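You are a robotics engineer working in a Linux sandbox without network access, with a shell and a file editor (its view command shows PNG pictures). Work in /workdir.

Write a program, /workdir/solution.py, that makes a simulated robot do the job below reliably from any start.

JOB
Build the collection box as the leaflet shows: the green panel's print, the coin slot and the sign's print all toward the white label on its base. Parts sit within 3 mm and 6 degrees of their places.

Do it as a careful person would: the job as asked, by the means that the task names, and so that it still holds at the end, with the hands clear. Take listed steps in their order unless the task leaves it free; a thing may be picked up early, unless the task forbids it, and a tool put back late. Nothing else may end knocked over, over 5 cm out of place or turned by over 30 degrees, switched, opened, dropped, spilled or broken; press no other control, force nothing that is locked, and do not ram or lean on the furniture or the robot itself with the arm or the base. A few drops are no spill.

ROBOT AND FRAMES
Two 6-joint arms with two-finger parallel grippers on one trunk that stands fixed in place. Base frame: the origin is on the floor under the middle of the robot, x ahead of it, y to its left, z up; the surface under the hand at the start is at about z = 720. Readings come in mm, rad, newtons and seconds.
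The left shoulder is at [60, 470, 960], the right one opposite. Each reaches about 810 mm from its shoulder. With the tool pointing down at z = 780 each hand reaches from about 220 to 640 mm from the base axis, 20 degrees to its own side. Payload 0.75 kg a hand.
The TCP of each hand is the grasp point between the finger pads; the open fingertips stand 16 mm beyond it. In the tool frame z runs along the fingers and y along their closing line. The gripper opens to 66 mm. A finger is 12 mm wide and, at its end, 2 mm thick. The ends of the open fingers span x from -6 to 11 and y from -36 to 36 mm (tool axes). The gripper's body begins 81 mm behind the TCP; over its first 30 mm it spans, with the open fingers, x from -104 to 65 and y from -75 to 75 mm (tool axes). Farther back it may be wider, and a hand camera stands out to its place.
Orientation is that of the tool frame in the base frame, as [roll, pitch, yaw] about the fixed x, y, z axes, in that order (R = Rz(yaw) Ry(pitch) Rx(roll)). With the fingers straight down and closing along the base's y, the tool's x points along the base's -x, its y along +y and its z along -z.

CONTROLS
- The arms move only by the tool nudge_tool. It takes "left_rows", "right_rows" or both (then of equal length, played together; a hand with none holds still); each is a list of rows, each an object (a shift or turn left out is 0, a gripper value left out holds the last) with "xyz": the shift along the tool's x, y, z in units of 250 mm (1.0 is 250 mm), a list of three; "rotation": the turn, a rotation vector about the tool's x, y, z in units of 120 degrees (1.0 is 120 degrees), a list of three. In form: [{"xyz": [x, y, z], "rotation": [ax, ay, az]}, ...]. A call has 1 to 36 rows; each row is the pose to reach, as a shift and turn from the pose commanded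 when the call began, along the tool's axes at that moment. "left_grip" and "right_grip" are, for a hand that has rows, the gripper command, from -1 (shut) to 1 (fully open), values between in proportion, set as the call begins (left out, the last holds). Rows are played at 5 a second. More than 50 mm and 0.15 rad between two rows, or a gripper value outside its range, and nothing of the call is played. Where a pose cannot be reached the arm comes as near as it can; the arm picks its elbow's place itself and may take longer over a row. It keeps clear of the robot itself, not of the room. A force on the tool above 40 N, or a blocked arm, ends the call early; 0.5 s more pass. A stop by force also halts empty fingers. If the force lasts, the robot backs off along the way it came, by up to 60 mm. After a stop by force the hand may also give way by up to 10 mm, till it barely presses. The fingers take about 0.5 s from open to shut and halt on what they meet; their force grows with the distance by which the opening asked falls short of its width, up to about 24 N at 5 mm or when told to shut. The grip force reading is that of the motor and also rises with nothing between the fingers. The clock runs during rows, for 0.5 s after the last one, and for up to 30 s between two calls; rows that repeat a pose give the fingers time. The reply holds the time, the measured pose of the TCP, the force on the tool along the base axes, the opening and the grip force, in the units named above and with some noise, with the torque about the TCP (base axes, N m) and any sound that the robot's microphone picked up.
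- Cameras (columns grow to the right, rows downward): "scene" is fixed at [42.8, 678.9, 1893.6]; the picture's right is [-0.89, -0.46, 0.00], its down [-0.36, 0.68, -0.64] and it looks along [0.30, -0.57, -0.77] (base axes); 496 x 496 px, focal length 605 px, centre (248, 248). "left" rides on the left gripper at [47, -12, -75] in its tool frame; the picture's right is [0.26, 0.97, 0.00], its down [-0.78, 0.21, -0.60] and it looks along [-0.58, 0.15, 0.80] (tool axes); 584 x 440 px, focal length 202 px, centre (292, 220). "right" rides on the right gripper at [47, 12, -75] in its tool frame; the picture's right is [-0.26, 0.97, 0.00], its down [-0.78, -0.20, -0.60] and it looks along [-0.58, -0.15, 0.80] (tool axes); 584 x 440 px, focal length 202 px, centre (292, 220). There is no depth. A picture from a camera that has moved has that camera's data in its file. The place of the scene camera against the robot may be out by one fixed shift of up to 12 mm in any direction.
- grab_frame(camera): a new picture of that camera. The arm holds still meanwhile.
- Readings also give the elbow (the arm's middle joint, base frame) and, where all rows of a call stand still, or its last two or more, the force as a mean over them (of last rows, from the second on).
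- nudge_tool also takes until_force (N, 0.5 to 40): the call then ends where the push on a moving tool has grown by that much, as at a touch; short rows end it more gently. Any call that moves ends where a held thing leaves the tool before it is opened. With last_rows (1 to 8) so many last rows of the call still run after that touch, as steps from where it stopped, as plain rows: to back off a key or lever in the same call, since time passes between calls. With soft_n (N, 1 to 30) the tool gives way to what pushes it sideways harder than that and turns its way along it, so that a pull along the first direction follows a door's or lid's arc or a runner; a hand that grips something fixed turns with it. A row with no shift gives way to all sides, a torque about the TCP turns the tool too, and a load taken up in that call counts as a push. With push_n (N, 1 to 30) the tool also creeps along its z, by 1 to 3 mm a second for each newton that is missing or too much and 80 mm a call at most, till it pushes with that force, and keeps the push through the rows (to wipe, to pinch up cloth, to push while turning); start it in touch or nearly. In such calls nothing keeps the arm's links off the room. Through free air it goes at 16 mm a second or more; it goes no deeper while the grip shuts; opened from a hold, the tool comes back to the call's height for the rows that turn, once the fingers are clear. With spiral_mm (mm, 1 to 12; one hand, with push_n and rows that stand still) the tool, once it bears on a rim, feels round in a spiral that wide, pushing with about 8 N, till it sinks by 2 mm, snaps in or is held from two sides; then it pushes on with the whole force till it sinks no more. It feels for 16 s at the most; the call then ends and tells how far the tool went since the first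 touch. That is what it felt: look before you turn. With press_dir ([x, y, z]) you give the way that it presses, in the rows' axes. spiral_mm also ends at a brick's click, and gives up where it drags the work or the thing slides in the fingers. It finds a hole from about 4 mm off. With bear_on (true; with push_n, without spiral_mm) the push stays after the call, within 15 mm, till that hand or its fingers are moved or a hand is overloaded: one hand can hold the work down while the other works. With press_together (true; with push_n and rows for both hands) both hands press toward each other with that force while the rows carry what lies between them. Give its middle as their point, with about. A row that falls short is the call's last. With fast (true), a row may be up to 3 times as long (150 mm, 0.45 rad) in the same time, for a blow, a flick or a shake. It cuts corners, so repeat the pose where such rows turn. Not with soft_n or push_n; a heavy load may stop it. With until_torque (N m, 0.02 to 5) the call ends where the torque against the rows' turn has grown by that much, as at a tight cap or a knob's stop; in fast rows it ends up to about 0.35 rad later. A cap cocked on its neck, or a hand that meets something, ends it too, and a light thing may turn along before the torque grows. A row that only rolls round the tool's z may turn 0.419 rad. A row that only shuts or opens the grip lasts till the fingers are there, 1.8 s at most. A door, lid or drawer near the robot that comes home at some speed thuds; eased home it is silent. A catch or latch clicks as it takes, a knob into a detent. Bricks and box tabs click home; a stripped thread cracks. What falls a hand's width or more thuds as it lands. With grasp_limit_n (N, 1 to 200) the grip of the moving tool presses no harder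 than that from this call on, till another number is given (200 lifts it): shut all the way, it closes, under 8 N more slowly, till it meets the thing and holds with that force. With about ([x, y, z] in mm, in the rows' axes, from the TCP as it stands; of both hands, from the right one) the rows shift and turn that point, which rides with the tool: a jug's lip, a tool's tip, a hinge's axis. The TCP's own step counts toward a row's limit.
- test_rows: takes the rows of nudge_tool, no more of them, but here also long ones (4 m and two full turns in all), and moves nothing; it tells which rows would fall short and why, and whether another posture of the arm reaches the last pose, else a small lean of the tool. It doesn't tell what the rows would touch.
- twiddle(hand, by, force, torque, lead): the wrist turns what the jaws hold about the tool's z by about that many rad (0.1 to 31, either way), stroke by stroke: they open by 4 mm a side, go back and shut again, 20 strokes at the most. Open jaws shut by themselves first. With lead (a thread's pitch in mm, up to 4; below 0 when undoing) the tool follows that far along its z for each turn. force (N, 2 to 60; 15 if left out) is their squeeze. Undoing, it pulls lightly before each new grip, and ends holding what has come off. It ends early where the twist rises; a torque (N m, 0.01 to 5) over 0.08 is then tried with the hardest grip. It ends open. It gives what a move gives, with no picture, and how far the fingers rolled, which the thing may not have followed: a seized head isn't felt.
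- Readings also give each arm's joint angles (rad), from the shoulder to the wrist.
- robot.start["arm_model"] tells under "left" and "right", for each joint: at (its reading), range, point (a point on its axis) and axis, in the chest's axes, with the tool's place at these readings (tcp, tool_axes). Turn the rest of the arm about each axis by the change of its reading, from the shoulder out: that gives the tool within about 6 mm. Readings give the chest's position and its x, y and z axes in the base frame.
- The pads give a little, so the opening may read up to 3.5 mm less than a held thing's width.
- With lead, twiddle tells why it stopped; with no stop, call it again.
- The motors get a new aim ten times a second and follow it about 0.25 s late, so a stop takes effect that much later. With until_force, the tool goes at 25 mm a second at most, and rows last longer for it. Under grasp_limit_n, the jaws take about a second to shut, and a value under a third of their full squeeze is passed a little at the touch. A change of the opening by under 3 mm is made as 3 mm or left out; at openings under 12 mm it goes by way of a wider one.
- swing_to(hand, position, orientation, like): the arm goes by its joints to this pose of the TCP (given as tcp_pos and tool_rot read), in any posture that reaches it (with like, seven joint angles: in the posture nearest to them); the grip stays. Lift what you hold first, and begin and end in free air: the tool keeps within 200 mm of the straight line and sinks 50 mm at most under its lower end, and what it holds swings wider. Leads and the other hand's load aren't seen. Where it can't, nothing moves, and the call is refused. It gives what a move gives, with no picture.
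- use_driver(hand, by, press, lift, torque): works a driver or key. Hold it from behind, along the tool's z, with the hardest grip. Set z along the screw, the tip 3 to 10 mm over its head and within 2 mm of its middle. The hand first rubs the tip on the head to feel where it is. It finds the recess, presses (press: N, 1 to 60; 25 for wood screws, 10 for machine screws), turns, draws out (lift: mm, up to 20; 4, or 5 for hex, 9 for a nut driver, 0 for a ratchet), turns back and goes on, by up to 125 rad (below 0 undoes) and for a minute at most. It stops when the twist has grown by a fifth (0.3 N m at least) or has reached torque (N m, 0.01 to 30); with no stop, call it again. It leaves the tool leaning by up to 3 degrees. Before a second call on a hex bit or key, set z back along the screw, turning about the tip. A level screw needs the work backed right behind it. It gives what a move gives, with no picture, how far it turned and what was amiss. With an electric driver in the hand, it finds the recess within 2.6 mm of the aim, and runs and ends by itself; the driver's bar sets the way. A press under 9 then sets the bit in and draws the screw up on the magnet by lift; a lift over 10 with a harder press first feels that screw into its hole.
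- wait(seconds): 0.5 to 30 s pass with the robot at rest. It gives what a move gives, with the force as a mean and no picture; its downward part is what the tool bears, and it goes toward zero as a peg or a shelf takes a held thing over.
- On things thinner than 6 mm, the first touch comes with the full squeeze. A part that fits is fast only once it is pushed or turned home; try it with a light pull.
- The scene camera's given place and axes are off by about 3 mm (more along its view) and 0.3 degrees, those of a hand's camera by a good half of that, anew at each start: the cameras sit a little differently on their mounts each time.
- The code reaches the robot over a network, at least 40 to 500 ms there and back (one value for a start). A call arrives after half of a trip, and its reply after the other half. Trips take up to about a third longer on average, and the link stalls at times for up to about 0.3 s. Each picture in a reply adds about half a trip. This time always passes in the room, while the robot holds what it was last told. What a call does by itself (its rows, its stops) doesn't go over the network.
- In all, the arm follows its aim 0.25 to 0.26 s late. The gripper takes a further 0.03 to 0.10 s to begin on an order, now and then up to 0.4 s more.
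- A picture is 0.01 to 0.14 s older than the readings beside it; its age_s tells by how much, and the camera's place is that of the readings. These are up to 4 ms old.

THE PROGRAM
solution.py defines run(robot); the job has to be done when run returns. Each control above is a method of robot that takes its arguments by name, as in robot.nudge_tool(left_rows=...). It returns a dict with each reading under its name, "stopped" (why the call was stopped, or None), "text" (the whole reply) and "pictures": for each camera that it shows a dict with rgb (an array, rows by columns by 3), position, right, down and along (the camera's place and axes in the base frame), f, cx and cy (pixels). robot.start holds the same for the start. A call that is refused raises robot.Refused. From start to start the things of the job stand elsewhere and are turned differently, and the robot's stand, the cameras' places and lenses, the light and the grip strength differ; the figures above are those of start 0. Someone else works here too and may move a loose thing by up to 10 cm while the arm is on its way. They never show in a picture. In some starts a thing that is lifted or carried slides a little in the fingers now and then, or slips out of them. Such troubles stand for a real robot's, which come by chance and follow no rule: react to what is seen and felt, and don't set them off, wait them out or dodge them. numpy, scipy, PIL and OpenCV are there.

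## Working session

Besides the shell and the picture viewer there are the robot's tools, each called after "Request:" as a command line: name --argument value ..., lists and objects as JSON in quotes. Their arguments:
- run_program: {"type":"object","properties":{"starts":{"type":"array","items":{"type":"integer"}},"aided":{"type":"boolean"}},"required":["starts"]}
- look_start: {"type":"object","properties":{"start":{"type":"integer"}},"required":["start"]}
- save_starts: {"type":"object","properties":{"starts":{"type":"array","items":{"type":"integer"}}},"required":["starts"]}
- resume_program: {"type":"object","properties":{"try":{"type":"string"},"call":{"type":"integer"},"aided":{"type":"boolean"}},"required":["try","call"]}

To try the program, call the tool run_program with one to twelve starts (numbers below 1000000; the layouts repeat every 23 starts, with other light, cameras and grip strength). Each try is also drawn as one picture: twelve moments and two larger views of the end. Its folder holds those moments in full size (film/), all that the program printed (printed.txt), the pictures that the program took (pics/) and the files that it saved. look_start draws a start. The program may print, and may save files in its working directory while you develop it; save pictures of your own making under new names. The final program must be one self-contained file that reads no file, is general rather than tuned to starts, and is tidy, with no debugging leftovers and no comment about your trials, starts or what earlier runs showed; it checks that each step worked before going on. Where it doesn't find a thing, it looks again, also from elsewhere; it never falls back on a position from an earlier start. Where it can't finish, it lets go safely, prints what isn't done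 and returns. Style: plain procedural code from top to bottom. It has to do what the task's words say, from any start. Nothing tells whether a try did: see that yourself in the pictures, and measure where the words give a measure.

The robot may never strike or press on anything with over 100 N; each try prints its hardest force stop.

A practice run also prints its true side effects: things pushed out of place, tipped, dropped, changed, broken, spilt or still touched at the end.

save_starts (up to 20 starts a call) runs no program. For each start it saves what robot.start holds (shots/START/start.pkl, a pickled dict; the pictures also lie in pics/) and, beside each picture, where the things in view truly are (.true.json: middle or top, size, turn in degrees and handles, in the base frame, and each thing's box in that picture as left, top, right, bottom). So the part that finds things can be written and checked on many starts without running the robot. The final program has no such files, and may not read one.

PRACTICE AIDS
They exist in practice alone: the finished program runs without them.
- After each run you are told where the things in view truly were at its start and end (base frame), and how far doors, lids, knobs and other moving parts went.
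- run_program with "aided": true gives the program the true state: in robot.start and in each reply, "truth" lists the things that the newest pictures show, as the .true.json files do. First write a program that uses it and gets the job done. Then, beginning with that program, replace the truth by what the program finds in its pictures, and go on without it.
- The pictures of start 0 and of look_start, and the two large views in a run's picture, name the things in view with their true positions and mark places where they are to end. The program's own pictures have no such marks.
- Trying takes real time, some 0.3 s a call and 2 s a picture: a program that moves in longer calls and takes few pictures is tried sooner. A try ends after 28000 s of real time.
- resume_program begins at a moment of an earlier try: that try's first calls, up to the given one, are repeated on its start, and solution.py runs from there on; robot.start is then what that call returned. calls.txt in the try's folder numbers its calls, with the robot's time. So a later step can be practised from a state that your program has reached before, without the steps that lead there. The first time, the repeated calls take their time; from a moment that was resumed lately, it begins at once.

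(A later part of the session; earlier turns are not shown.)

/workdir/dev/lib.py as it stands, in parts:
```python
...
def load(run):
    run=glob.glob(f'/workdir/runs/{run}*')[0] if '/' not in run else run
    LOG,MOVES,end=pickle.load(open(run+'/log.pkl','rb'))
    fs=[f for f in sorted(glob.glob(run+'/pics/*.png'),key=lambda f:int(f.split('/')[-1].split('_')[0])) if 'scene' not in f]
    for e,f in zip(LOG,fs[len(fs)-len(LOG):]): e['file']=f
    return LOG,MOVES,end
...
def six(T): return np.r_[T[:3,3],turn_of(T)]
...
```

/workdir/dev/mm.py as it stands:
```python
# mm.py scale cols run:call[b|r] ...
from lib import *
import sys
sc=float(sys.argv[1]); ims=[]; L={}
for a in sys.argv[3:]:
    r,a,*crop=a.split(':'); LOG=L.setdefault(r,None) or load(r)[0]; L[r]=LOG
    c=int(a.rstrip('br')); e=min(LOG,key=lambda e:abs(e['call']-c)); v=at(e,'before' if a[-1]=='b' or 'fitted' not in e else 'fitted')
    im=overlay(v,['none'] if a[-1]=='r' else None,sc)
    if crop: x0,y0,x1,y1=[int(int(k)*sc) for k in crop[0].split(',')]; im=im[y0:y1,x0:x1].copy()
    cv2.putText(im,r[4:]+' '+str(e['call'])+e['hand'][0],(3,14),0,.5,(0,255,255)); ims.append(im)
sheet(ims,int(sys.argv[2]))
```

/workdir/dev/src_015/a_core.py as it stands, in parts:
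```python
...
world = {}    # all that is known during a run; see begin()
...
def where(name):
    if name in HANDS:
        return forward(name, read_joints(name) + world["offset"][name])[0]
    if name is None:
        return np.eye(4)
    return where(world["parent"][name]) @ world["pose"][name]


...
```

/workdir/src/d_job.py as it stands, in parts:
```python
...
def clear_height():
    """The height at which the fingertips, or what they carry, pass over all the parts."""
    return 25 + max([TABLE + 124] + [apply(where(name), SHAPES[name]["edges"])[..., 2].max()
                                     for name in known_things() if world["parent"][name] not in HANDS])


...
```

```bash
cd /workdir && ls runs; python3 dev/sm.py 015; python3 dev/sm.py 016; cat runs/015_start0/trace.txt | cut -c1-170 | head -150
```

```text
002_start1
004_start0
005_start0
006_start0
007_start0
008_start0
009_start0
009_start12
009_start20
009_start4
010_start0
011_start0
012_start0
013_start0
014_start0
015_start0
016_start11
016_start12
016_start16
016_start22
016_start4
016_start9
015_start0 drag-r | p1@34 h.. | p2@77 h.. | p3@120 h.. | p4@160 h.. | back@195 h.. h.... | first@260 h.. h.. h.. h.... | second@360 h.. h.... pr0.91 | front@426 h.. h.... h.... | lid@512 h... pr0.30 | sign@563 h... END@606
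016_start4 drag-r NO-base@17 NO-base@19 NO-base@21 refound-base@23 drag-r | p1@50 h.. | p2@95 h. h.. | p3@157 h.. | p4@199 h.. | back@240 h.. h.. h... | first@323 h.. h... | second@392 h... pr0.87 | front@440 h. h. h... | lid@517 NO-base@534 NO-base@536 NO-base@538 NO-base@540 NO-base@542 NO-base@544 NO-base@546 NO-base@548 NO-base@550 NO-base@552 NO-base@554 NO-base@556 NO-base@558 NO-base@560 NO-base@562 NO-base@564 NO-base@566 NO-base@568 NO-base@570 NO-base@572 NO-base@574 NO-base@576 NO-base@578 NO-base@580 NO-base@582 NO-base@584 NO-base@586 NO-base@588 NO-base@590 NO-base@592 NO-base@594 NO-base@596 NO-base@598 NO-base@600 NO-base@602 NO-base@604 NO-base@606 NO-base@608 NO-base@610 NO-base@612 NO-base@618 NO-base@620 NO-base@622 NO-base@624 NO-base@626 END@631
016_start9 drag-r | p1@34 h.. | p2@77 h.. | p3@121 h.. | p4@162 h. h.. | back@217 h... | first@261 h... | second@306 h. h... pr0.92 | front@371 h. h... | lid@433 h.. h. h... pr0.34 | sign@522 pr0.31 | sign@526 pr0.29 | sign@530 pr0.30 | sign@534 END@534
016_start11 NO-base@2 NO-base@4 drag-r | p1@34 h.. | p2@74 h.. | p3@112 h. h. h.. | p4@182 h.. | back@218 h.. h.. h... | first@299 h... | second@343 h... pr0.88 | front@388 h. NO-base@435 NO-base@437 NO-base@439 NO-base@441 NO-base@443 NO-base@445 NO-base@447 NO-base@449 NO-base@451 NO-base@453 h h END@485
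016_start12 NO-panelblock@5 NO-panelblock@7 NO-panelblock@9 drag-r | p1@33 h.. END@65
016_start16 drag-r drag-r | p1@48 | p1@60 h.. | p2@101 h.. | p3@140 h h. h END@218
016_start22 NO-signblock@2 NO-signblock@4 NO-signblock@6 NO-signblock@8 END@9
  2     3 detect base True [533.31 -58.27 720.    -0.    -0.   -49.08]
  2     3 detect lid True [471.3  143.41 720.    -0.     0.   -87.76]
  2     3 detect sign block True [435.46 343.04 719.99  -0.    -0.   128.22]
  2     3 fit l base=0.93(0.0)
  5    11 detect post block True [ 353.49 -321.48  720.     -0.     -0.    104.51]
  5    11 detect panel block True [ 558.21 -392.78  720.01    0.      0.    -83.07]
  5    11 fit r base=0.95(16.3)
  5    11 drag right [385.   -80.   720.     0.     0.   -52.79] [ 45.3 -65.2  32.  180.   -0.    0. ]
  7    20 fit r base=0.96(6.3)
 11    26 fit r base=0.97(1.5)
 16    31 fit r base=0.95(0.7)
 22    41 gap 13.70
 28    52 fit r base=0.90(1.3)
 30    56 fit l base=0.95(3.6)
 33    65 fit r pblock=0.91(2.4)
 34    65 fit r p1=0.72(0.4) pblock=0.90(0.1)
 34    65 fit r p1=0.75(0.3) pblock=0.91(0.3)
 34    65 fit r p1=0.76(0.5) pblock=0.91(0.4)
 34    65 fit r p1=0.93(0.4) pblock=0.91(0.5)
 34    65 post 1 grip [   0.      1.     66.    127.28 -127.28    0.  ] [0.33, 0.25, 0.32, 0.83]
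 37    76 fit r pblock=0.83(3.8)
 39    78 fit r pblock=0.84(0.7) p1=0.89(0.7)
 41    81 fit r pblock=0.95(1.7) p1=0.88(1.8)
 45    87 gap 19.10
 48    92 fit r p1=0.90(1.3)
 48    92 in hand [-1.06  0.06  0.06 -0.1   0.78  0.46]
 49    92 fit l base=0.95(1.1)
 53   104 fit l base=0.95(0.1)
 53   104 fit r p1=0.82(1.4) base=0.94(3.7)
 53   104 fit r p1=0.82(1.4) base=0.94(3.7)
 53   104 fit l p1=0.89(2.8) base=0.95(0.4)
 56   109 fit l base=0.94(0.2)
 56   109 fit r p1=0.81(1.4) base=0.93(2.1)
 56   109 fit r p1=0.80(1.4) base=0.93(2.1)
 56   109 fit l p1=0.88(0.5) base=0.94(0.0)
 60   115 hover [1. 1.] A[3.9 1.3 3.9] B[3.8 1.3 5.7] turn[-5.1  5.1  0. ] base[393.9 -85.6 -54.2]
 63   119 fit l base=0.93(2.0)
 63   119 fit r p1=0.90(0.3) base=0.95(1.0)
 63   119 fit l p1=0.87(0.2) base=0.93(0.0)
 63   119    stroke (1.5, -3, -5, 1) A[-0.3 -1.7 -3.8] B[-0.4 -1.9 -2.1] turn[-5.4  4.8 -0.5] base[391.8 -86.9 -53.5]
 66   126 fit l base=0.91(0.2)
 66   126 fit r p1=0.89(0.5) base=0.93(0.9)
 66   126 fit l p1=0.69(0.0) base=0.91(0.1)
 66   126 fit l p1=0.69(1.2) base=0.91(0.1)
 66   126    stroke (3.5, 0, -16, 0) A[ -0.7  -1.6 -16. ] B[ -0.7  -1.7 -16. ] turn[ 0.8 -0.  -0.2] base[391.5 -87.4 -53.6]
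 71   134 fit l base=0.94(0.1) p1=0.88(0.5)
 72   134 fit r base=0.94(1.2) p1=0.89(1.3)
 72   134 left [-0.24  0.06  0.11] [ 0.13  0.05 -0.03]
 73   134 fit l base=0.94(0.2)
 76   146 fit r pblock=0.95(4.9)
 77   146 fit r p2=0.91(0.3) pblock=0.95(0.2)
 77   146 fit r p2=0.67(0.3) pblock=0.95(0.2)
 77   146 fit r p2=0.67(0.2) pblock=0.95(0.1)
 77   146 fit r p2=0.80(0.2) pblock=0.95(0.2)
 77   146 post 2 grip [  1.   0.  66.   0. 180.   0.] [0.34, 0.35, 0.43, 0.83]
 79   148 fit r pblock=0.95(0.3)
 81   150 fit r pblock=0.95(1.1) p2=0.91(1.0)
 85   156 fit r pblock=0.95(0.8) p2=0.86(0.7)
 89   162 gap 19.10
 92   167 fit r p2=0.87(0.6)
 92   167 in hand [-0.57  0.38 -0.21  0.04  0.32  0.38]
 93   167 fit l base=0.94(0.1)
 96   172 fit l base=0.94(0.0) p1=0.88(0.2)
 96   172 fit r p2=0.81(0.7) base=0.95(3.5) p1=0.00(3.7)
 96   172 fit r p2=0.81(0.7) base=0.95(3.5) p1=0.00(3.7)
 96   172 fit l p2=0.93(0.4) base=0.94(0.0) p1=0.88(0.0)
100   178 fit l base=0.94(0.1) p1=0.83(0.2)
100   178 fit r p2=0.88(0.6) base=0.94(0.4) p1=0.86(0.4)
100   178 fit l p2=0.85(0.3) base=0.94(0.1) p1=0.79(0.1)
104   185 hover [-1.  1.] A[3.9 1.8 2.8] B[3.9 1.7 4.6] turn[-4.9 -5.2  0. ] base[389.8 -86.9 -53.4]
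107   189 fit l base=0.94(2.2) p1=0.82(2.0)
107   189 fit r p2=0.90(0.2) base=0.89(0.9) p1=0.89(1.4)
107   189 fit l p2=0.72(0.1) base=0.94(0.0) p1=0.83(0.1)
107   189 fit l p2=0.59(0.7) base=0.94(0.0) p1=0.83(0.1)
107   189    stroke (1.5, -3, -5, 1) A[ 0.1  0.8 -5.4] B[ 0.1  0.3 -3.6] turn[-5.  -5.2  1.1] base[388.3 -88.8 -54.4]
110   195 fit l base=0.94(0.2) p1=0.86(0.4)
110   195 fit r p2=0.88(0.5) base=0.88(0.4) p1=0.97(0.2)
110   195 fit l p2=0.62(0.2) base=0.94(0.0) p1=0.85(0.0)
110   195 fit l p2=0.62(1.8) base=0.94(0.0) p1=0.85(0.0)
110   195    stroke (3.5, 0, -16, 0) A[ -1.1   0.  -16.3] B[ -1.1  -0.1 -16.5] turn[0.1 0.4 0.2] base[388.4 -89.6 -54.6]
115   203 fit l base=0.94(0.0) p2=0.92(1.2)
116   203 fit r base=0.89(0.9) p2=0.86(1.5)
116   203 left [-0.01 -0.23  0.4 ] [-0.19  0.05 -0.21]
117   203 fit l base=0.94(0.2)
119   208 fit r pblock=0.94(2.3)
120   208 fit r p3=0.70(0.6) pblock=0.94(0.4)
120   208 fit r p3=0.87(0.5) pblock=0.94(0.4)
120   208 fit r p3=0.60(0.4) pblock=0.94(0.3)
120   208 fit r p3=0.71(0.6) pblock=0.94(0.5)
120   208 post 3 grip [   0.      1.     66.    127.28 -127.28    0.  ] [0.37, 0.58, 0.69, 0.84]
123   219 fit r pblock=0.95(3.4)
126   222 fit r pblock=0.94(0.7) p3=0.92(0.9)
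128   225 fit r pblock=0.94(1.0) p3=0.87(1.1)
131   231 gap 19.20
134   236 fit r p3=0.88(0.8)
134   236 in hand [ 0.15  0.99  0.84  0.29 -0.66 -0.89]
135   236 fit l base=0.94(0.1)
138   242 fit l base=0.93(0.0) p1=0.80(0.2) p2=0.90(0.2)
138   242 fit r p3=0.80(2.6) base=0.95(1.0) p1=0.00(0.9) p2=0.38(1.1)
138   242 fit r p3=0.73(3.2) base=0.95(1.0) p1=0.00(0.9) p2=0.44(1.0)
138   242 fit l p3=0.71(1.7) base=0.93(0.0) p1=0.80(0.0) p2=0.90(0.1)
138   242 fit l p3=0.74(2.1) base=0.93(0.0) p1=0.80(0.0) p2=0.90(0.1)
142   248 fit l base=0.91(0.1) p1=0.85(0.3) p2=0.83(0.1)
142   248 fit r p3=0.76(0.6) base=0.95(1.8) p1=0.86(2.0) p2=0.00(1.9)
142   248 fit r p3=0.76(0.7) base=0.95(1.8) p1=0.86(2.0) p2=0.00(1.9)
142   248 fit l p3=0.81(0.9) base=0.91(0.0) p1=0.85(0.1) p2=0.83(0.1)
142   248 fit l p3=0.81(0.9) base=0.91(0.0) p1=0.85(0.1) p2=0.83(0.0)
144   253 hover [ 1. -1.] A[2.8 1.8 2.7] B[2.7 1.8 4.4] turn[ 4.9  5.  -0. ] base[387.4 -88.9 -54.7]
147   256 fit l base=0.93(1.3) p1=0.87(2.3) p2=0.78(0.9)
147   256 fit r p3=0.76(2.0) base=0.95(0.8) p1=0.87(0.8) p2=0.00(1.0)
147   256 fit r p3=0.78(2.8) base=0.95(0.8) p1=0.87(0.8) p2=0.00(1.0)
147   256 fit l p3=0.47(1.0) base=0.90(0.1) p1=0.87(0.2) p2=0.79(0.1)
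147   256 fit l p3=0.71(2.3) base=0.91(0.1) p1=0.87(0.2) p2=0.79(0.1)
147   256    stroke (1.5, -3, -5, 1) A[ 0.8  0.6 -4.7] B[ 0.7  0.7 -2.8] turn[ 5.6  5.3 -0.7] base[386.3 -89.8 -53.9]
150   263 fit l base=0.87(0.3) p1=0.76(0.5) p2=0.00(0.3)
150   263 fit r p3=0.77(2.2) base=0.95(0.4) p1=0.96(0.2) p2=0.00(0.5)
150   263 fit r p3=0.77(2.7) base=0.95(0.4) p1=0.96(0.2) p2=0.00(0.5)
150   263 fit l p3=0.46(0.5) base=0.86(0.0) p1=0.61(0.0) p2=0.00(0.0)
150   263 fit l p3=0.33(0.1) base=0.86(0.0) p1=0.61(0.0) p2=0.00(0.0)
150   263    stroke (3.5, 0, -16, 0) A[  0.6  -2.5 -15.9] B[  0.6  -2.5 -15.9] turn[-0.6  0.  -0.2] base[385.3 -89.2 -54. ]
155   272 fit l base=0.91(1.3) p3=0.82(1.7)
156   272 fit r base=0.92(1.7) p3=0.92(2.1)
156   272 left [-0.53 -0.04 -0.11] [0.14 0.32 0.62]
157   272 fit l base=0.91(0.3)
159   278 fit r pblock=0.93(3.2)
160   278 fit r p4=0.87(0.2) pblock=0.93(0.1)
160   278 fit r p4=0.71(0.3) pblock=0.93(0.1)
160   278 fit r p4=0.64(0.2) pblock=0.93(0.2)
160   278 fit r p4=0.78(0.2) pblock=0.93(0.2)
160   278 post 4 grip [  1.   0.  66.   0. 180.   0.] [0.4, 0.6, 0.75, 0.86]
162   280 fit r pblock=0.93(0.9)
164   282 fit r pblock=0.93(0.4) p4=0.90(0.4)
167   286 fit r pblock=0.94(1.0) p4=0.90(1.0)
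169   290 gap 19.10
172   295 fit r p4=0.87(0.2)
172   295 in hand [ 0.27 -0.08 -0.11  0.06  0.03  0.45]
173   295 fit l base=0.92(2.1)
176   300 fit l base=0.92(0.1) p1=0.77(0.3) p2=0.89(0.4) p3=0.85(0.2)
176   300 fit r p4=0.79(0.3) base=0.90(4.0) p1=0.84(4.3) p2=0.00(4.2) p3=0.93(3.9)
176   300 fit r p4=0.82(0.5) base=0.90(4.0) p1=0.84(4.3) p2=0.00(4.2) p3=0.93(3.9)
176   300 fit l p4=0.69(0.8) base=0.92(0.1) p1=0.77(0.1) p2=0.89(0.1) p3=0.84(0.1)
176   300 fit l p4=0.69(1.2) base=0.92(0.1) p1=0.77(0.1) p2=0.89(0.1) p3=0.84(0.1)
180   307 fit l base=0.92(0.2) p1=0.77(0.1) p2=0.91(0.1) p3=0.85(0.1)
180   307 fit r p4=0.76(0.3) base=0.95(1.9) p1=0.00(2.0) p2=0.75(1.8) p3=0.74(1.4)
180   307 fit r p4=0.77(0.3) base=0.95(1.9) p1=0.00(2.0) p2=0.76(1.8) p3=0.74(1.4)
180   307 fit l p4=0.65(1.2) base=0.92(0.1) p1=0.79(0.1) p2=0.91(0.1) p3=0.87(0.1)
180   307 fit l p4=0.71(1.9) base=0.92(0.1) p1=0.79(0.1) p2=0.91(0.1) p3=0.87(0.1)
182   312 hover [-1. -1.] A[2.7 2.  2.4] B[2.6 1.8 4.2] turn[ 5.  -5.2 -0.1] base[387.9 -89.7 -54.5]
185   316 fit l base=0.90(0.1) p1=0.86(0.3) p2=0.91(0.1) p3=0.85(0.5)
185   316 fit r p4=0.53(0.5) base=0.93(0.6) p1=0.00(1.0) p2=0.82(0.8) p3=0.79(0.5)
```

View /workdir/start0/pics/000_scene.png

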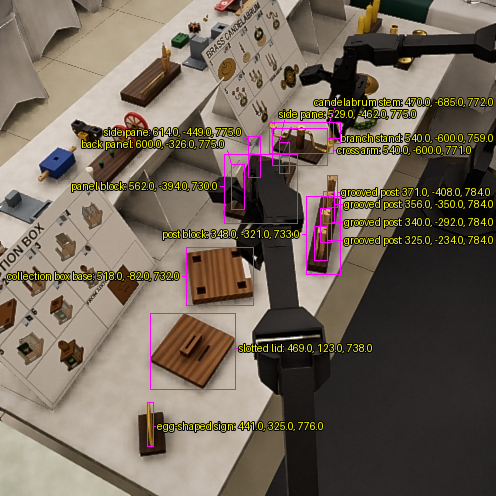

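```bash
cd /workdir/dev && cat tab.py; python3 tab.py 2>&1 | head -40; cat t11.py
```

```text
import json,pickle,numpy as np
for s in range(23):
    T={}
    seen=set()
    rows=[]
    for c in ['scene','left','right']:
        for t in json.load(open(f'shots/{s}/pics/000_{c}.true.json'))['things']:
            k=(t['name'],tuple(t['centre']))
            if k in seen: continue
            seen.add(k); rows.append(t)
    d=pickle.load(open(f'shots/{s}/start.pkl','rb'))
    p=d['pictures']
    print('---',s,'scene',p['scene']['position'],p['scene']['along'],p['scene']['f'],p['scene']['rgb'].shape,'hf',p['left']['f'],p['right']['f'],p['left']['rgb'].shape,'L',d['left_tcp_pos'],'R',d['right_tcp_pos'],d['chest position'])
    print('  ', '; '.join(f"{t['name'].split()[-1] if t['name'].split()[-1] not in('panel','block') else t['name']} {[int(x) for x in t['centre']]} {int(t['yaw'])}" for t in sorted(rows,key=lambda t:t['name'])))
Traceback (most recent call last):
  File "/workdir/dev/tab.py", line 7, in <module>
    for t in json.load(open(f'shots/{s}/pics/000_{c}.true.json'))['things']:
                       ~~~~^^^^^^^^^^^^^^^^^^^^^^^^^^^^^^^^^^^^^
FileNotFoundError: [Errno 2] No such file or directory: 'shots/0/pics/000_scene.true.json'
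from lib import *
LOG,M,end=load('016_start9'); world.update(end); world['offset']={h:np.zeros(6) for h in HANDS}
for x,y in [(365,-80),(365,-50),(365,-20),(365,10),(390,-50),(390,-20),(350,-20)]:
    row=[]
    for yaw in (-125,-110,-90,-70,-50):
        B=level(x,y,720,yaw)
        sign=max(room('left',B@level(0,3.8,138+h)@grip_pose((0,0,68),f,l)) for f in (0,180) for l in (22,) for h in (50,))
        post=min(min(max(room('right',B@s@level(0,0,0,k)@grip_pose((0,0,50),f,l)) for f in (0,180) for l in (0,8,-8)) for k in (0,90)) for s in SOCKETS)
        pan=min(max(room('right',B@level(0,0,0,k)@level(0,50.5,149)@grip_pose((0,0,58),f,l)) for f in (0,180) for l in (0,8,-8)) for k in (0,90,180,270))
        row.append('%5.2f/%.2f/%.2f'%(sign,post,pan))
    print(x,y,' '.join(row))
```

```bash
cd /workdir/dev && python3 mm.py 1 3 016_start22:2 016_start22:4 016_start22:6 016_start22:8 016_start12:5 016_start12:7 016_start12:9 016_start12:11 016_start11:2; cat ../runs/016_start22/trace.txt; head -12 ../runs/016_start12/trace.txt
```

```text
  2     3 detect base True [ 482.85  -14.5   720.     -0.      0.   -107.37]
  2     3 detect lid True [571.19 189.16 719.99   0.    -0.   -99.37]
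  2     3 detect sign block False 
  2     3 fit l base=0.95(0.2)
  4     8 detect sign block False 
  4     8 fit l base=0.96(2.2)
  6    13 detect sign block False 
  6    13 fit l base=0.94(2.3)
  8    16 detect sign block False 
  8    16 fit l base=0.92(1.4)
  9    20 END cpu 3.84 {'left': array([ 0.4,  0.1, -0.1, -1.4, -1.6,  0.5]), 'right': array([-0.,  0.,  0., -0., -0.,  0.])}
  2     3 detect base True [ 527.2   -41.82  720.      0.     -0.   -101.23]
  2     3 detect lid True [ 522.84  151.07  719.98    0.      0.   -110.38]
  2     3 detect sign block True [399.36 340.66 719.97   0.    -0.   -89.32]
  2     3 fit l base=0.93(0.4)
  5     9 detect post block True [ 425.7  -319.81  719.99    0.     -0.    -99.66]
  5     9 detect panel block False 
  5     9 fit r base=0.62(4.2) col 0.30/1.0
  7    13 detect panel block False 
  7    13 fit r base=0.61(22.7) col 0.09/0.2
  9    16 detect panel block False 
  9    16 fit r base=0.94(18.5)
 11    20 detect panel block True [ 578.97 -298.67  720.     -0.      0.    -87.12]
```

View /workdir/dev/m.png

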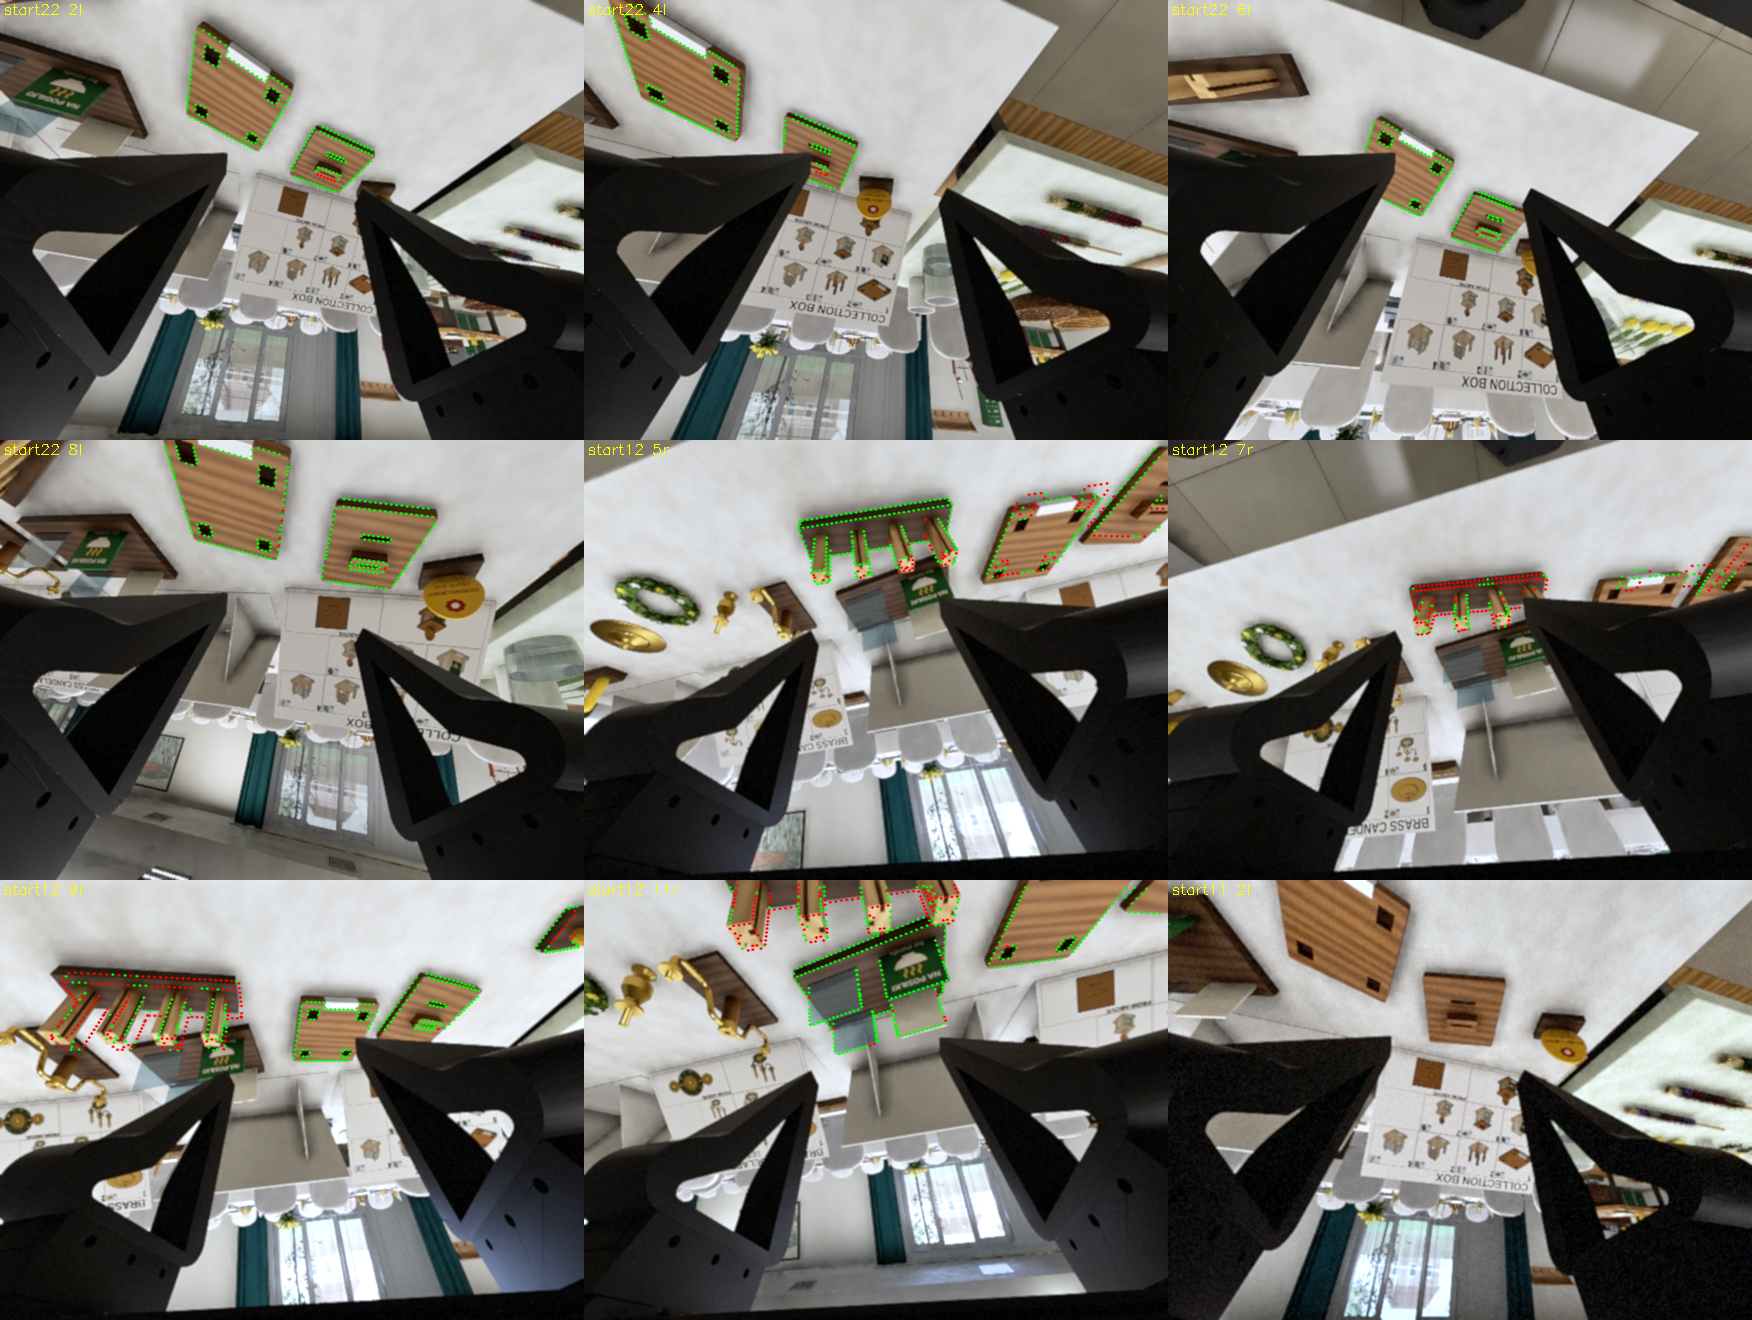

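```bash
cd /workdir && python3 - <<'E'
import json,glob,pickle,numpy as np
for s in range(23):
    T={}
    for f in glob.glob(f'shots/{s}/pics/*.true.json'):
        for x in json.load(open(f))['things']: T.setdefault(x['name'],x)
    def g(n):
        if n not in T: return '      -        '
        t=T[n]; c=t.get('centre') or t.get('top'); return '%4d %4d %4d '%(c[0],c[1],t['yaw'])
    d=pickle.load(open(f'shots/{s}/start.pkl','rb'))
    print('%2d'%s,'|'.join(g(n) for n in ('collection box base','slotted lid','egg-shaped sign','post block','panel block')), np.round(d['chest position']))
    if s==0: print(list(T))
E
```

```text
 0  518  -82  -53 | 469  123  -92 | 441  325  -54 | 348 -321  -75 | 562 -394  -82  [  0.  -0. 960.]
['collection box base', 'grooved post', 'front panel', 'side pane', 'back panel', 'slotted lid', 'egg-shaped sign', 'post block', 'panel block', 'cross arm', 'branch stand', 'candelabrum stem']
 1  510  -88  -50 | 487  124  -74 | 442  301  -58 | 355 -331  -90 | 549 -372  -81  [  0.   0. 960.]
 2  543   -3 -102 | 506  191 -117 | 454  365  -78 | 404 -319  -87 | 550 -306  -81  [  0.  -0. 960.]
 3  450  -66  -69 | 370  130  -71 | 500  319  -79 | 356 -381  -92 | 499 -335  -97  [  0.  -0. 960.]
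 4  520   -5  -77 | 576  192  -93 | 409  363  -59 | 402 -327  -80 | 556 -345  -91  [ -0.   0. 960.]
 5  449  -89 -104 | 459  133 -114 | 514  317  -50 | 350 -325  -73 | 524 -372  -90  [  0.   0. 960.]
 6  493  -11 -110 | 514  193  -90 | 407  369  -65 | 419 -319  -68 | 571 -331  -89  [ -0.   0. 960.]
 7  520  -35 -117 | 520  163  -92 | 574  326  -77 | 430 -369  -82 | 571 -303  -91  [ -0.   0. 960.]
 8  479  -28 -110 | 468  158  -82 | 495  341 -111 | 400 -336  -83 | 564 -296  -89  [ -0.   0. 960.]
 9  506  -67 -120 | 395  119  -91 | 422  307 -116 | 399 -312  -96 | 539 -397  -90  [  0.  -0. 960.]
10  427  -54  -74 | 415  143 -105 | 496  323 -121 | 310 -313  -77 | 524 -300  -83  [ -0.  -0. 960.]
11  411  -66 -106 | 493  122  -79 | 468  308  -79 | 362 -387  -89 | 508 -347  -77  [  0.  -0. 960.]
12  534  -26  -97 | 515  164 -105 | 380  334  -84 | 423 -313  -98 | 578 -301  -84  [  0.   0. 960.]
13  492  -35  -91 | 431  177 -122 | 404  337 -106 | 384 -322  -75 | 554 -298  -94  [  0.  -0. 960.]
14  511  -56  -75 | 442  145 -109 | 450  310  -68 | 360 -317  -84 | 555 -355  -80  [ -0.   0. 960.]
15  474  -19  -61 | 489  200  -79 | 523  345  -76 | 437 -336  -98 | 573 -318  -89  [ -0.  -0. 960.]
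16  519  -84  -53 | 443  130  -60 | 522  294 -116 | 372 -363 -120 | 565 -342  -95  [  0.   0. 960.]
17  505  -19  -67 | 450  199  -81 | 508  389  -71 | 364 -288  -66 | 545 -299  -90  [ -0.   0. 960.]
18  508  -15  -65 | 450  189  -85 | 426  360  -94 | 438 -295  -84 | 572 -319  -90  [  0.  -0. 960.]
19  458  -61  -63 | 456  148  -90 | 473  306  -61 | 366 -343 -111 | 570 -341 -101  [  0.  -0. 960.]
20  453  -20  -94 | 436  155  -98 | 529  312 -114 | 306 -348  -99 | 496 -346  -84  [ -0.  -0. 960.]
21  472    7 -121 | 476  208  -95 | 451  374 -117 | 376 -306  -87 | 547 -328  -85  [ -0.   0. 960.]
22  475  -14 -107 | 559  188  -98 | 599  326  -77 | 400 -291  -72 | 554 -331  -91  [  0.   0. 960.]
```

```bash
cd /workdir && tail -42 runs/016_start12/trace.txt | cut -c1-200; grep -n "" runs/016_start12/calls.txt | tail -5 | cut -c1-250; sed -n '/post 3 grip/,$p' runs/016_start16/trace.txt | cut -c1-180 | tail -75
```

```text
 61    92 fit l p1=0.50(1.8) base=0.89(0.3)
 61    92    stroke (1.5, -3, -6, 0.7) A[  3.4   0.4 -10.1] B[ 3.1  0.4 -6.5] turn[-3.6 10.4  0.2] base[369.4 -55.8 -98.6]
 64    99 fit l base=0.90(0.7)
 64    99 fit r p1=0.75(2.1) base=0.83(1.6)
 64    99 fit r p1=0.72(2.1) base=0.83(1.6)
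 64    99 fit l p1=0.31(0.4) base=0.90(0.0)
 64    99 fit l p1=0.33(0.7) base=0.91(0.1)
 64    99    stroke (3.5, 0, -16, 0) A[-1.1  0.6 -8.3] B[-1.2  0.4 -9.5] turn[ 1.4 -3.6 -0.4] base[367.9 -56.9 -98.8]
Traceback (most recent call last):
  File "solution.py", line 1157, in run
    _run(Proxy(robot))
    ~~~~^^^^^^^^^^^^^^
  File "solution.py", line 1086, in run
    if not install("left" if to_do[0] in ("lid", "sign") else "right", to_do[0]):
           ~~~~~~~^^^^^^^^^^^^^^^^^^^^^^^^^^^^^^^^^^^^^^^^^^^^^^^^^^^^^^^^^^^^^^
  File "solution.py", line 1071, in install
    if insert(hand, name):
       ~~~~~~^^^^^^^^^^^^
  File "solution.py", line 1026, in insert
    rise(hand)
    ~~~~^^^^^^
  File "solution.py", line 711, in rise
    move(hand, [raised(start, height)], 20)
    ~~~~^^^^^^^^^^^^^^^^^^^^^^^^^^^^^^^^^^^
  File "solution.py", line 1144, in move
    q0 = read_joints(hand); r = _move(hand, poses, *a, **k)
                                ~~~~~^^^^^^^^^^^^^^^^^^^^^^
  File "solution.py", line 640, in move
    stopped = play(hand, in_short_steps(hand, aims + aims[-1:]), opening)
  File "solution.py", line 608, in play
    world["reply"] = world["robot"].nudge_tool(**{hand + "_rows": rows}, **options)
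                     ~~~~~~~~~~~~~~~~~~~~~~~~~^^^^^^^^^^^^^^^^^^^^^^^^^^^^^^^^^^^^^
  File "solution.py", line 1116, in g
    r = f(**k); CALLS[0] += 1
Refused: row 8 steps farther than a row can; nothing moved

 65   102 END cpu 10.92 {'left': array([-0.6, -0.7, -0. , -0.1,  3. ,  3.7]), 'right': array([-0.4,  0.1, -1. ,  2. ,  0.4, -2.2])}
61:61 92.8 s grab_frame
62:62 99.4 s nudge_tool
63:63 99.5 s grab_frame
64:64 99.6 s grab_frame
65:65 102.5 s nudge_tool
156   273 fit l base=0.94(0.2)
159   281 fit l base=0.94(0.1) p1=0.72(0.3) p2=0.78(0.5)
159   281 fit r p3=0.78(2.7) base=0.93(3.4) p1=0.00(3.3) p2=0.11(3.5)
159   281 fit r p3=0.76(2.7) base=0.93(3.3) p1=0.00(3.3) p2=0.11(3.5)
159   281 fit l p3=0.79(1.2) base=0.94(0.1) p1=0.75(0.1) p2=0.78(0.1)
159   281 fit l p3=0.81(1.9) base=0.94(0.1) p1=0.78(0.1) p2=0.76(0.1)
162   287 fit l base=0.92(0.1) p1=0.78(0.2) p2=0.81(0.1)
162   287 fit r p3=0.71(0.4) base=0.86(1.0) p1=0.82(1.2) p2=0.00(1.0)
162   287 fit r p3=0.71(0.4) base=0.87(1.0) p1=0.85(1.2) p2=0.00(1.0)
162   287 fit l p3=0.72(0.4) base=0.91(0.1) p1=0.78(0.1) p2=0.82(0.1)
162   287 fit l p3=0.68(0.5) base=0.91(0.1) p1=0.78(0.1) p2=0.82(0.1)
166   294 hover [ 1. -1.] A[ 1.6 -0.5  1.7] B[ 1.5 -0.5  3.4] turn[ 4.4  4.7 -0.1] base[368.2 -78.1 -56.9]
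169   298 fit l base=0.93(0.3) p1=0.78(0.4) p2=0.69(0.3)
169   298 fit r p3=0.71(0.5) base=0.87(1.0) p1=0.54(0.7) p2=0.00(1.0)
169   298 fit r p3=0.67(2.1) base=0.88(1.0) p1=0.61(0.8) p2=0.00(1.0)
169   298 fit l p3=0.70(0.2) base=0.93(0.1) p1=0.76(0.1) p2=0.69(0.1)
169   298 fit l p3=0.65(0.3) base=0.93(0.1) p1=0.76(0.1) p2=0.69(0.1)
172   305 fit l base=0.94(1.5)
175   307 fit l base=0.94(0.2) p1=0.82(0.3) p2=0.78(0.5)
175   307 fit r p3=0.83(0.4) base=0.91(1.1) p1=0.00(1.2) p2=0.27(1.7)
175   307 fit r p3=0.83(0.5) base=0.91(1.1) p1=0.00(1.2) p2=0.27(1.7)
175   307 fit l p3=0.76(1.4) base=0.94(0.1) p1=0.82(0.1) p2=0.78(0.2)
175   307 fit l p3=0.81(1.8) base=0.94(0.0) p1=0.82(0.1) p2=0.78(0.2)
178   313 fit l base=0.92(0.2) p1=0.86(0.3) p2=0.83(0.3)
178   313 fit r p3=0.76(0.8) base=0.89(0.5) p1=0.76(0.5) p2=0.00(0.8)
178   313 fit r p3=0.76(0.8) base=0.86(0.4) p1=0.77(0.5) p2=0.00(0.7)
178   313 fit l p3=0.77(0.7) base=0.92(0.0) p1=0.86(0.1) p2=0.82(0.1)
178   313 fit l p3=0.74(0.3) base=0.92(0.0) p1=0.86(0.1) p2=0.82(0.1)
179   316 hover [ 1. -1.] A[1.8 2.3 3.2] B[1.7 2.2 4.9] turn[ 4.8  4.9 -0. ] base[367.3 -79.5 -55.9]
182   320 fit l base=0.92(3.0) p1=0.86(4.0) p2=0.75(1.3)
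182   320 fit r p3=0.72(0.8) base=0.83(1.0) p1=0.80(0.7) p2=0.00(1.0)
182   320 fit r p3=0.74(1.0) base=0.84(1.0) p1=0.76(0.7) p2=0.00(1.0)
182   320 fit l p3=0.65(0.3) base=0.92(0.1) p1=0.86(0.1) p2=0.75(0.1)
182   320 fit l p3=0.65(0.3) base=0.92(0.1) p1=0.86(0.1) p2=0.75(0.1)
182   320    stroke (1.5, -3, -6, 0.7) A[ 0.7 -0.2 -3.1] B[ 0.6  0.4 -1.8] turn[ 3.   3.6 -2. ] base[365.9 -82.2 -54.3]
185   327 fit l base=0.94(0.7)
188   329 fit l base=0.94(0.1) p1=0.88(0.3) p2=0.91(0.5)
188   329 fit r p3=0.83(0.6) base=0.92(1.6) p1=0.00(1.8) p2=0.10(1.8)
188   329 fit r p3=0.83(0.6) base=0.92(1.6) p1=0.00(1.8) p2=0.10(1.8)
188   329 fit l p3=0.75(0.9) base=0.94(0.0) p1=0.88(0.1) p2=0.91(0.2)
188   329 fit l p3=0.76(1.2) base=0.94(0.0) p1=0.88(0.1) p2=0.91(0.2)
191   335 fit l base=0.93(0.9) p1=0.89(0.8) p2=0.86(0.9)
191   335 fit r p3=0.71(0.6) base=0.89(1.6) p1=0.48(1.8) p2=0.00(1.7)
191   335 fit r p3=0.71(0.7) base=0.88(1.6) p1=0.48(1.8) p2=0.00(1.7)
191   335 fit l p3=0.61(0.2) base=0.93(0.1) p1=0.89(0.1) p2=0.82(0.1)
191   335 fit l p3=0.70(0.4) base=0.93(0.1) p1=0.89(0.1) p2=0.85(0.1)
194   341 fit l base=0.94(0.4)
197   343 fit l base=0.94(0.1) p1=0.88(0.4) p2=0.89(0.4)
197   343 fit r p3=0.80(0.5) base=0.92(1.2) p1=0.17(1.3) p2=0.20(0.9)
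197   343 fit r p3=0.81(0.5) base=0.92(1.2) p1=0.29(1.3) p2=0.18(0.9)
197   343 fit l p3=0.74(0.7) base=0.94(0.1) p1=0.88(0.1) p2=0.89(0.1)
197   343 fit l p3=0.77(1.1) base=0.94(0.1) p1=0.88(0.0) p2=0.89(0.1)
200   349 fit l base=0.93(0.1) p1=0.89(0.3) p2=0.85(0.1)
200   349 fit r p3=0.73(0.9) base=0.90(1.1) p1=0.77(1.7) p2=0.00(1.1)
200   349 fit r p3=0.73(0.9) base=0.90(1.1) p1=0.85(1.7) p2=0.00(1.1)
200   349 fit l p3=0.64(0.3) base=0.93(0.1) p1=0.89(0.0) p2=0.85(0.1)
200   349 fit l p3=0.64(0.6) base=0.93(0.1) p1=0.89(0.1) p2=0.85(0.1)
204   357 hover [ 1. -1.] A[4.2 2.7 4. ] B[4.2 2.6 5.9] turn[ 5.1  5.2 -0. ] base[364.7 -81.6 -54.1]
207   361 fit l base=0.92(1.5) p1=0.88(2.0) p2=0.80(0.2)
207   361 fit r p3=0.71(0.3) base=0.87(0.9) p1=0.64(1.1) p2=0.00(0.8)
207   361 fit r p3=0.58(1.4) base=0.86(0.9) p1=0.63(1.0) p2=0.00(0.8)
207   361 fit l p3=0.65(1.0) base=0.92(0.1) p1=0.88(0.1) p2=0.80(0.1)
207   361 fit l p3=0.67(1.1) base=0.92(0.1) p1=0.88(0.1) p2=0.80(0.1)
210   368 fit l base=0.94(5.7)
213   370 fit l base=0.94(0.2) p1=0.86(0.4) p2=0.75(0.6)
213   370 fit r p3=0.74(0.5) base=0.93(0.7) p1=0.17(0.6) p2=0.00(0.9)
213   370 fit r p3=0.74(0.5) base=0.93(0.7) p1=0.17(0.6) p2=0.00(0.9)
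213   370 fit l p3=0.50(1.0) base=0.94(0.0) p1=0.86(0.0) p2=0.75(0.2)
213   370 fit l p3=0.70(2.8) base=0.94(0.0) p1=0.86(0.0) p2=0.75(0.2)
218   378 fit l base=0.92(0.2) p1=0.86(0.4) p2=0.54(0.2)
218   378 fit r p3=0.69(2.2) base=0.90(0.4) p1=0.68(0.4) p2=0.00(0.5)
218   378 fit r p3=0.71(2.3) base=0.90(0.5) p1=0.68(0.4) p2=0.00(0.6)
218   378 fit l p3=0.64(1.1) base=0.93(0.0) p1=0.86(0.1) p2=0.54(0.1)
218   378 fit l p3=0.71(2.6) base=0.93(0.0) p1=0.86(0.1) p2=0.54(0.1)
218   378 END cpu 20.00 {'left': array([ 1. ,  1.3, -1.1, -2. , -0.2,  1.4]), 'right': array([ 0.1, -0. , -0.2, -2.1,  1. ,  1. ])}
```

```bash
cd /workdir/dev && sed -n '/post 1 grip/,$p' ../runs/016_start12/trace.txt | head -32 | cut -c1-180; python3 - <<'E'
from lib import *
LOG,M,end=load('016_start12')
for m in M[-6:]: print(m[0],m[1],m[2],m[3],m[4],m[6],m[7])
world.update(end); print(np.array(world['model']['right']['range']))
print(six(where('right')), six(where('post 1')), clear_height())
E
python3 mm.py 2 3 016_start12:55:150,60,450,300 016_start12:60:150,60,450,300 016_start12:63:150,60,450,300 016_start12:56:150,20,450,260 016_start12:61:150,20,450,260 016_start12:64:150,20,450,260
```

```text
 33    59 post 1 grip [   3.19    0.     65.36    0.   -172.      0.  ] [0.57, 0.24, 0.31, 0.77]
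 35    60 fit r pblock=0.91(0.5)
 39    64 fit r pblock=0.90(0.8) p1=0.91(0.6)
 42    67 fit r pblock=0.92(1.1) p1=0.84(1.4)
 45    72 gap 19.10
 48    76 fit r p1=0.77(0.8)
 48    76 fit r p1=0.77(0.7)
 48    76 in hand [-0.77 -0.01  0.47 -0.13 -0.05 -0.04]
 49    76 fit l base=0.94(1.7)
 52    80 fit l base=0.93(0.2)
 52    80 fit r p1=0.70(0.3) base=0.93(5.0)
 52    80 fit r p1=0.72(0.3) base=0.93(5.0)
 52    80 fit l p1=0.76(2.5) base=0.93(0.2)
 52    80 fit l p1=0.78(3.0) base=0.93(0.1)
 56    86 fit l base=0.92(0.2)
 56    86 fit r p1=0.78(0.4) base=0.95(1.2)
 56    86 fit r p1=0.78(0.4) base=0.95(1.2)
 56    86 fit l p1=0.64(0.3) base=0.92(0.1)
 56    86 fit l p1=0.64(0.3) base=0.92(0.1)
 58    88 hover [1. 1.] A[2.2 1.6 2.6] B[2.1 1.5 4.4] turn[-4.8  5.   0. ] base[373.9 -52.1 -98.5]
 61    92 fit l base=0.88(4.5)
 61    92 fit r p1=0.78(0.8) base=0.96(1.4)
 61    92 fit r p1=0.78(0.9) base=0.96(1.4)
 61    92 fit l p1=0.40(0.5) base=0.89(0.3)
 61    92 fit l p1=0.50(1.8) base=0.89(0.3)
 61    92    stroke (1.5, -3, -6, 0.7) A[  3.4   0.4 -10.1] B[ 3.1  0.4 -6.5] turn[-3.6 10.4  0.2] base[369.4 -55.8 -98.6]
 64    99 fit l base=0.90(0.7)
 64    99 fit r p1=0.75(2.1) base=0.83(1.6)
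 64    99 fit r p1=0.72(2.1) base=0.83(1.6)
 64    99 fit l p1=0.31(0.4) base=0.90(0.0)
 64    99 fit l p1=0.33(0.7) base=0.91(0.1)
 64    99    stroke (3.5, 0, -16, 0) A[-1.1  0.6 -8.3] B[-1.2  0.4 -9.5] turn[ 1.4 -3.6 -0.4] base[367.9 -56.9 -98.8]
54 right [ 0.96  0.84  1.09 -0.23  1.04 -1.92] [ 0.96  0.85  1.08 -0.22  1.06 -1.92] [ 0.97  0.85  1.09 -0.22  1.05 -1.91] [-0.2  -0.52 -0.3  -0.22  0.38 -0.17] False
57 right [ 0.96  0.85  1.08 -0.22  1.06 -1.92] [ 0.96  0.85  1.09 -0.22  1.03 -1.92] [ 0.96  0.85  1.09 -0.22  1.04 -1.92] [ 1.01  1.45  1.1   0.37 -0.3   0.08] False
58 right [ 0.96  0.85  1.09 -0.22  1.03 -1.92] [ 0.96  0.85  1.09 -0.22  1.04 -1.92] [ 0.96  0.85  1.09 -0.22  1.04 -1.92] [-0.37 -0.72 -0.4  -0.15  0.04  0.01] False
59 right [ 0.96  0.85  1.09 -0.22  1.04 -1.92] [ 0.96  0.87  1.09 -0.2   1.05 -1.92] [ 0.96  0.88  1.08 -0.2   1.06 -1.93] [ 1.12 -0.37  2.02  0.42 -0.31 -0.21] True
62 right [ 0.96  0.87  1.09 -0.2   1.05 -1.92] [ 0.91  1.04  0.76 -0.04  1.36 -2.04] [ 0.9   1.06  0.76 -0.05  1.35 -2.04] [-0.66  3.7  12.02  0.76 -0.39  0.27] True
65 right [ 0.91  1.04  0.76 -0.04  1.36 -2.04] [ 0.91  1.01  0.73 -0.04  1.42 -2.05] [ 0.91  1.01  0.73 -0.04  1.41 -2.04] [-1.21 -1.25 -4.93 -0.42  0.4   0.24] True
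[[-3.05  3.05]
 [-1.82  1.22]
 [ 0.    0.  ]
 [ 0.03  3.11]
 [-3.05  3.05]
 [-1.83  2.2 ]
 [-3.05  3.05]]
[422.49 -16.09 820.5  178.77 -13.73   0.19] [420.03 -17.87 755.94   6.04   2.38 170.95] 869.0
```

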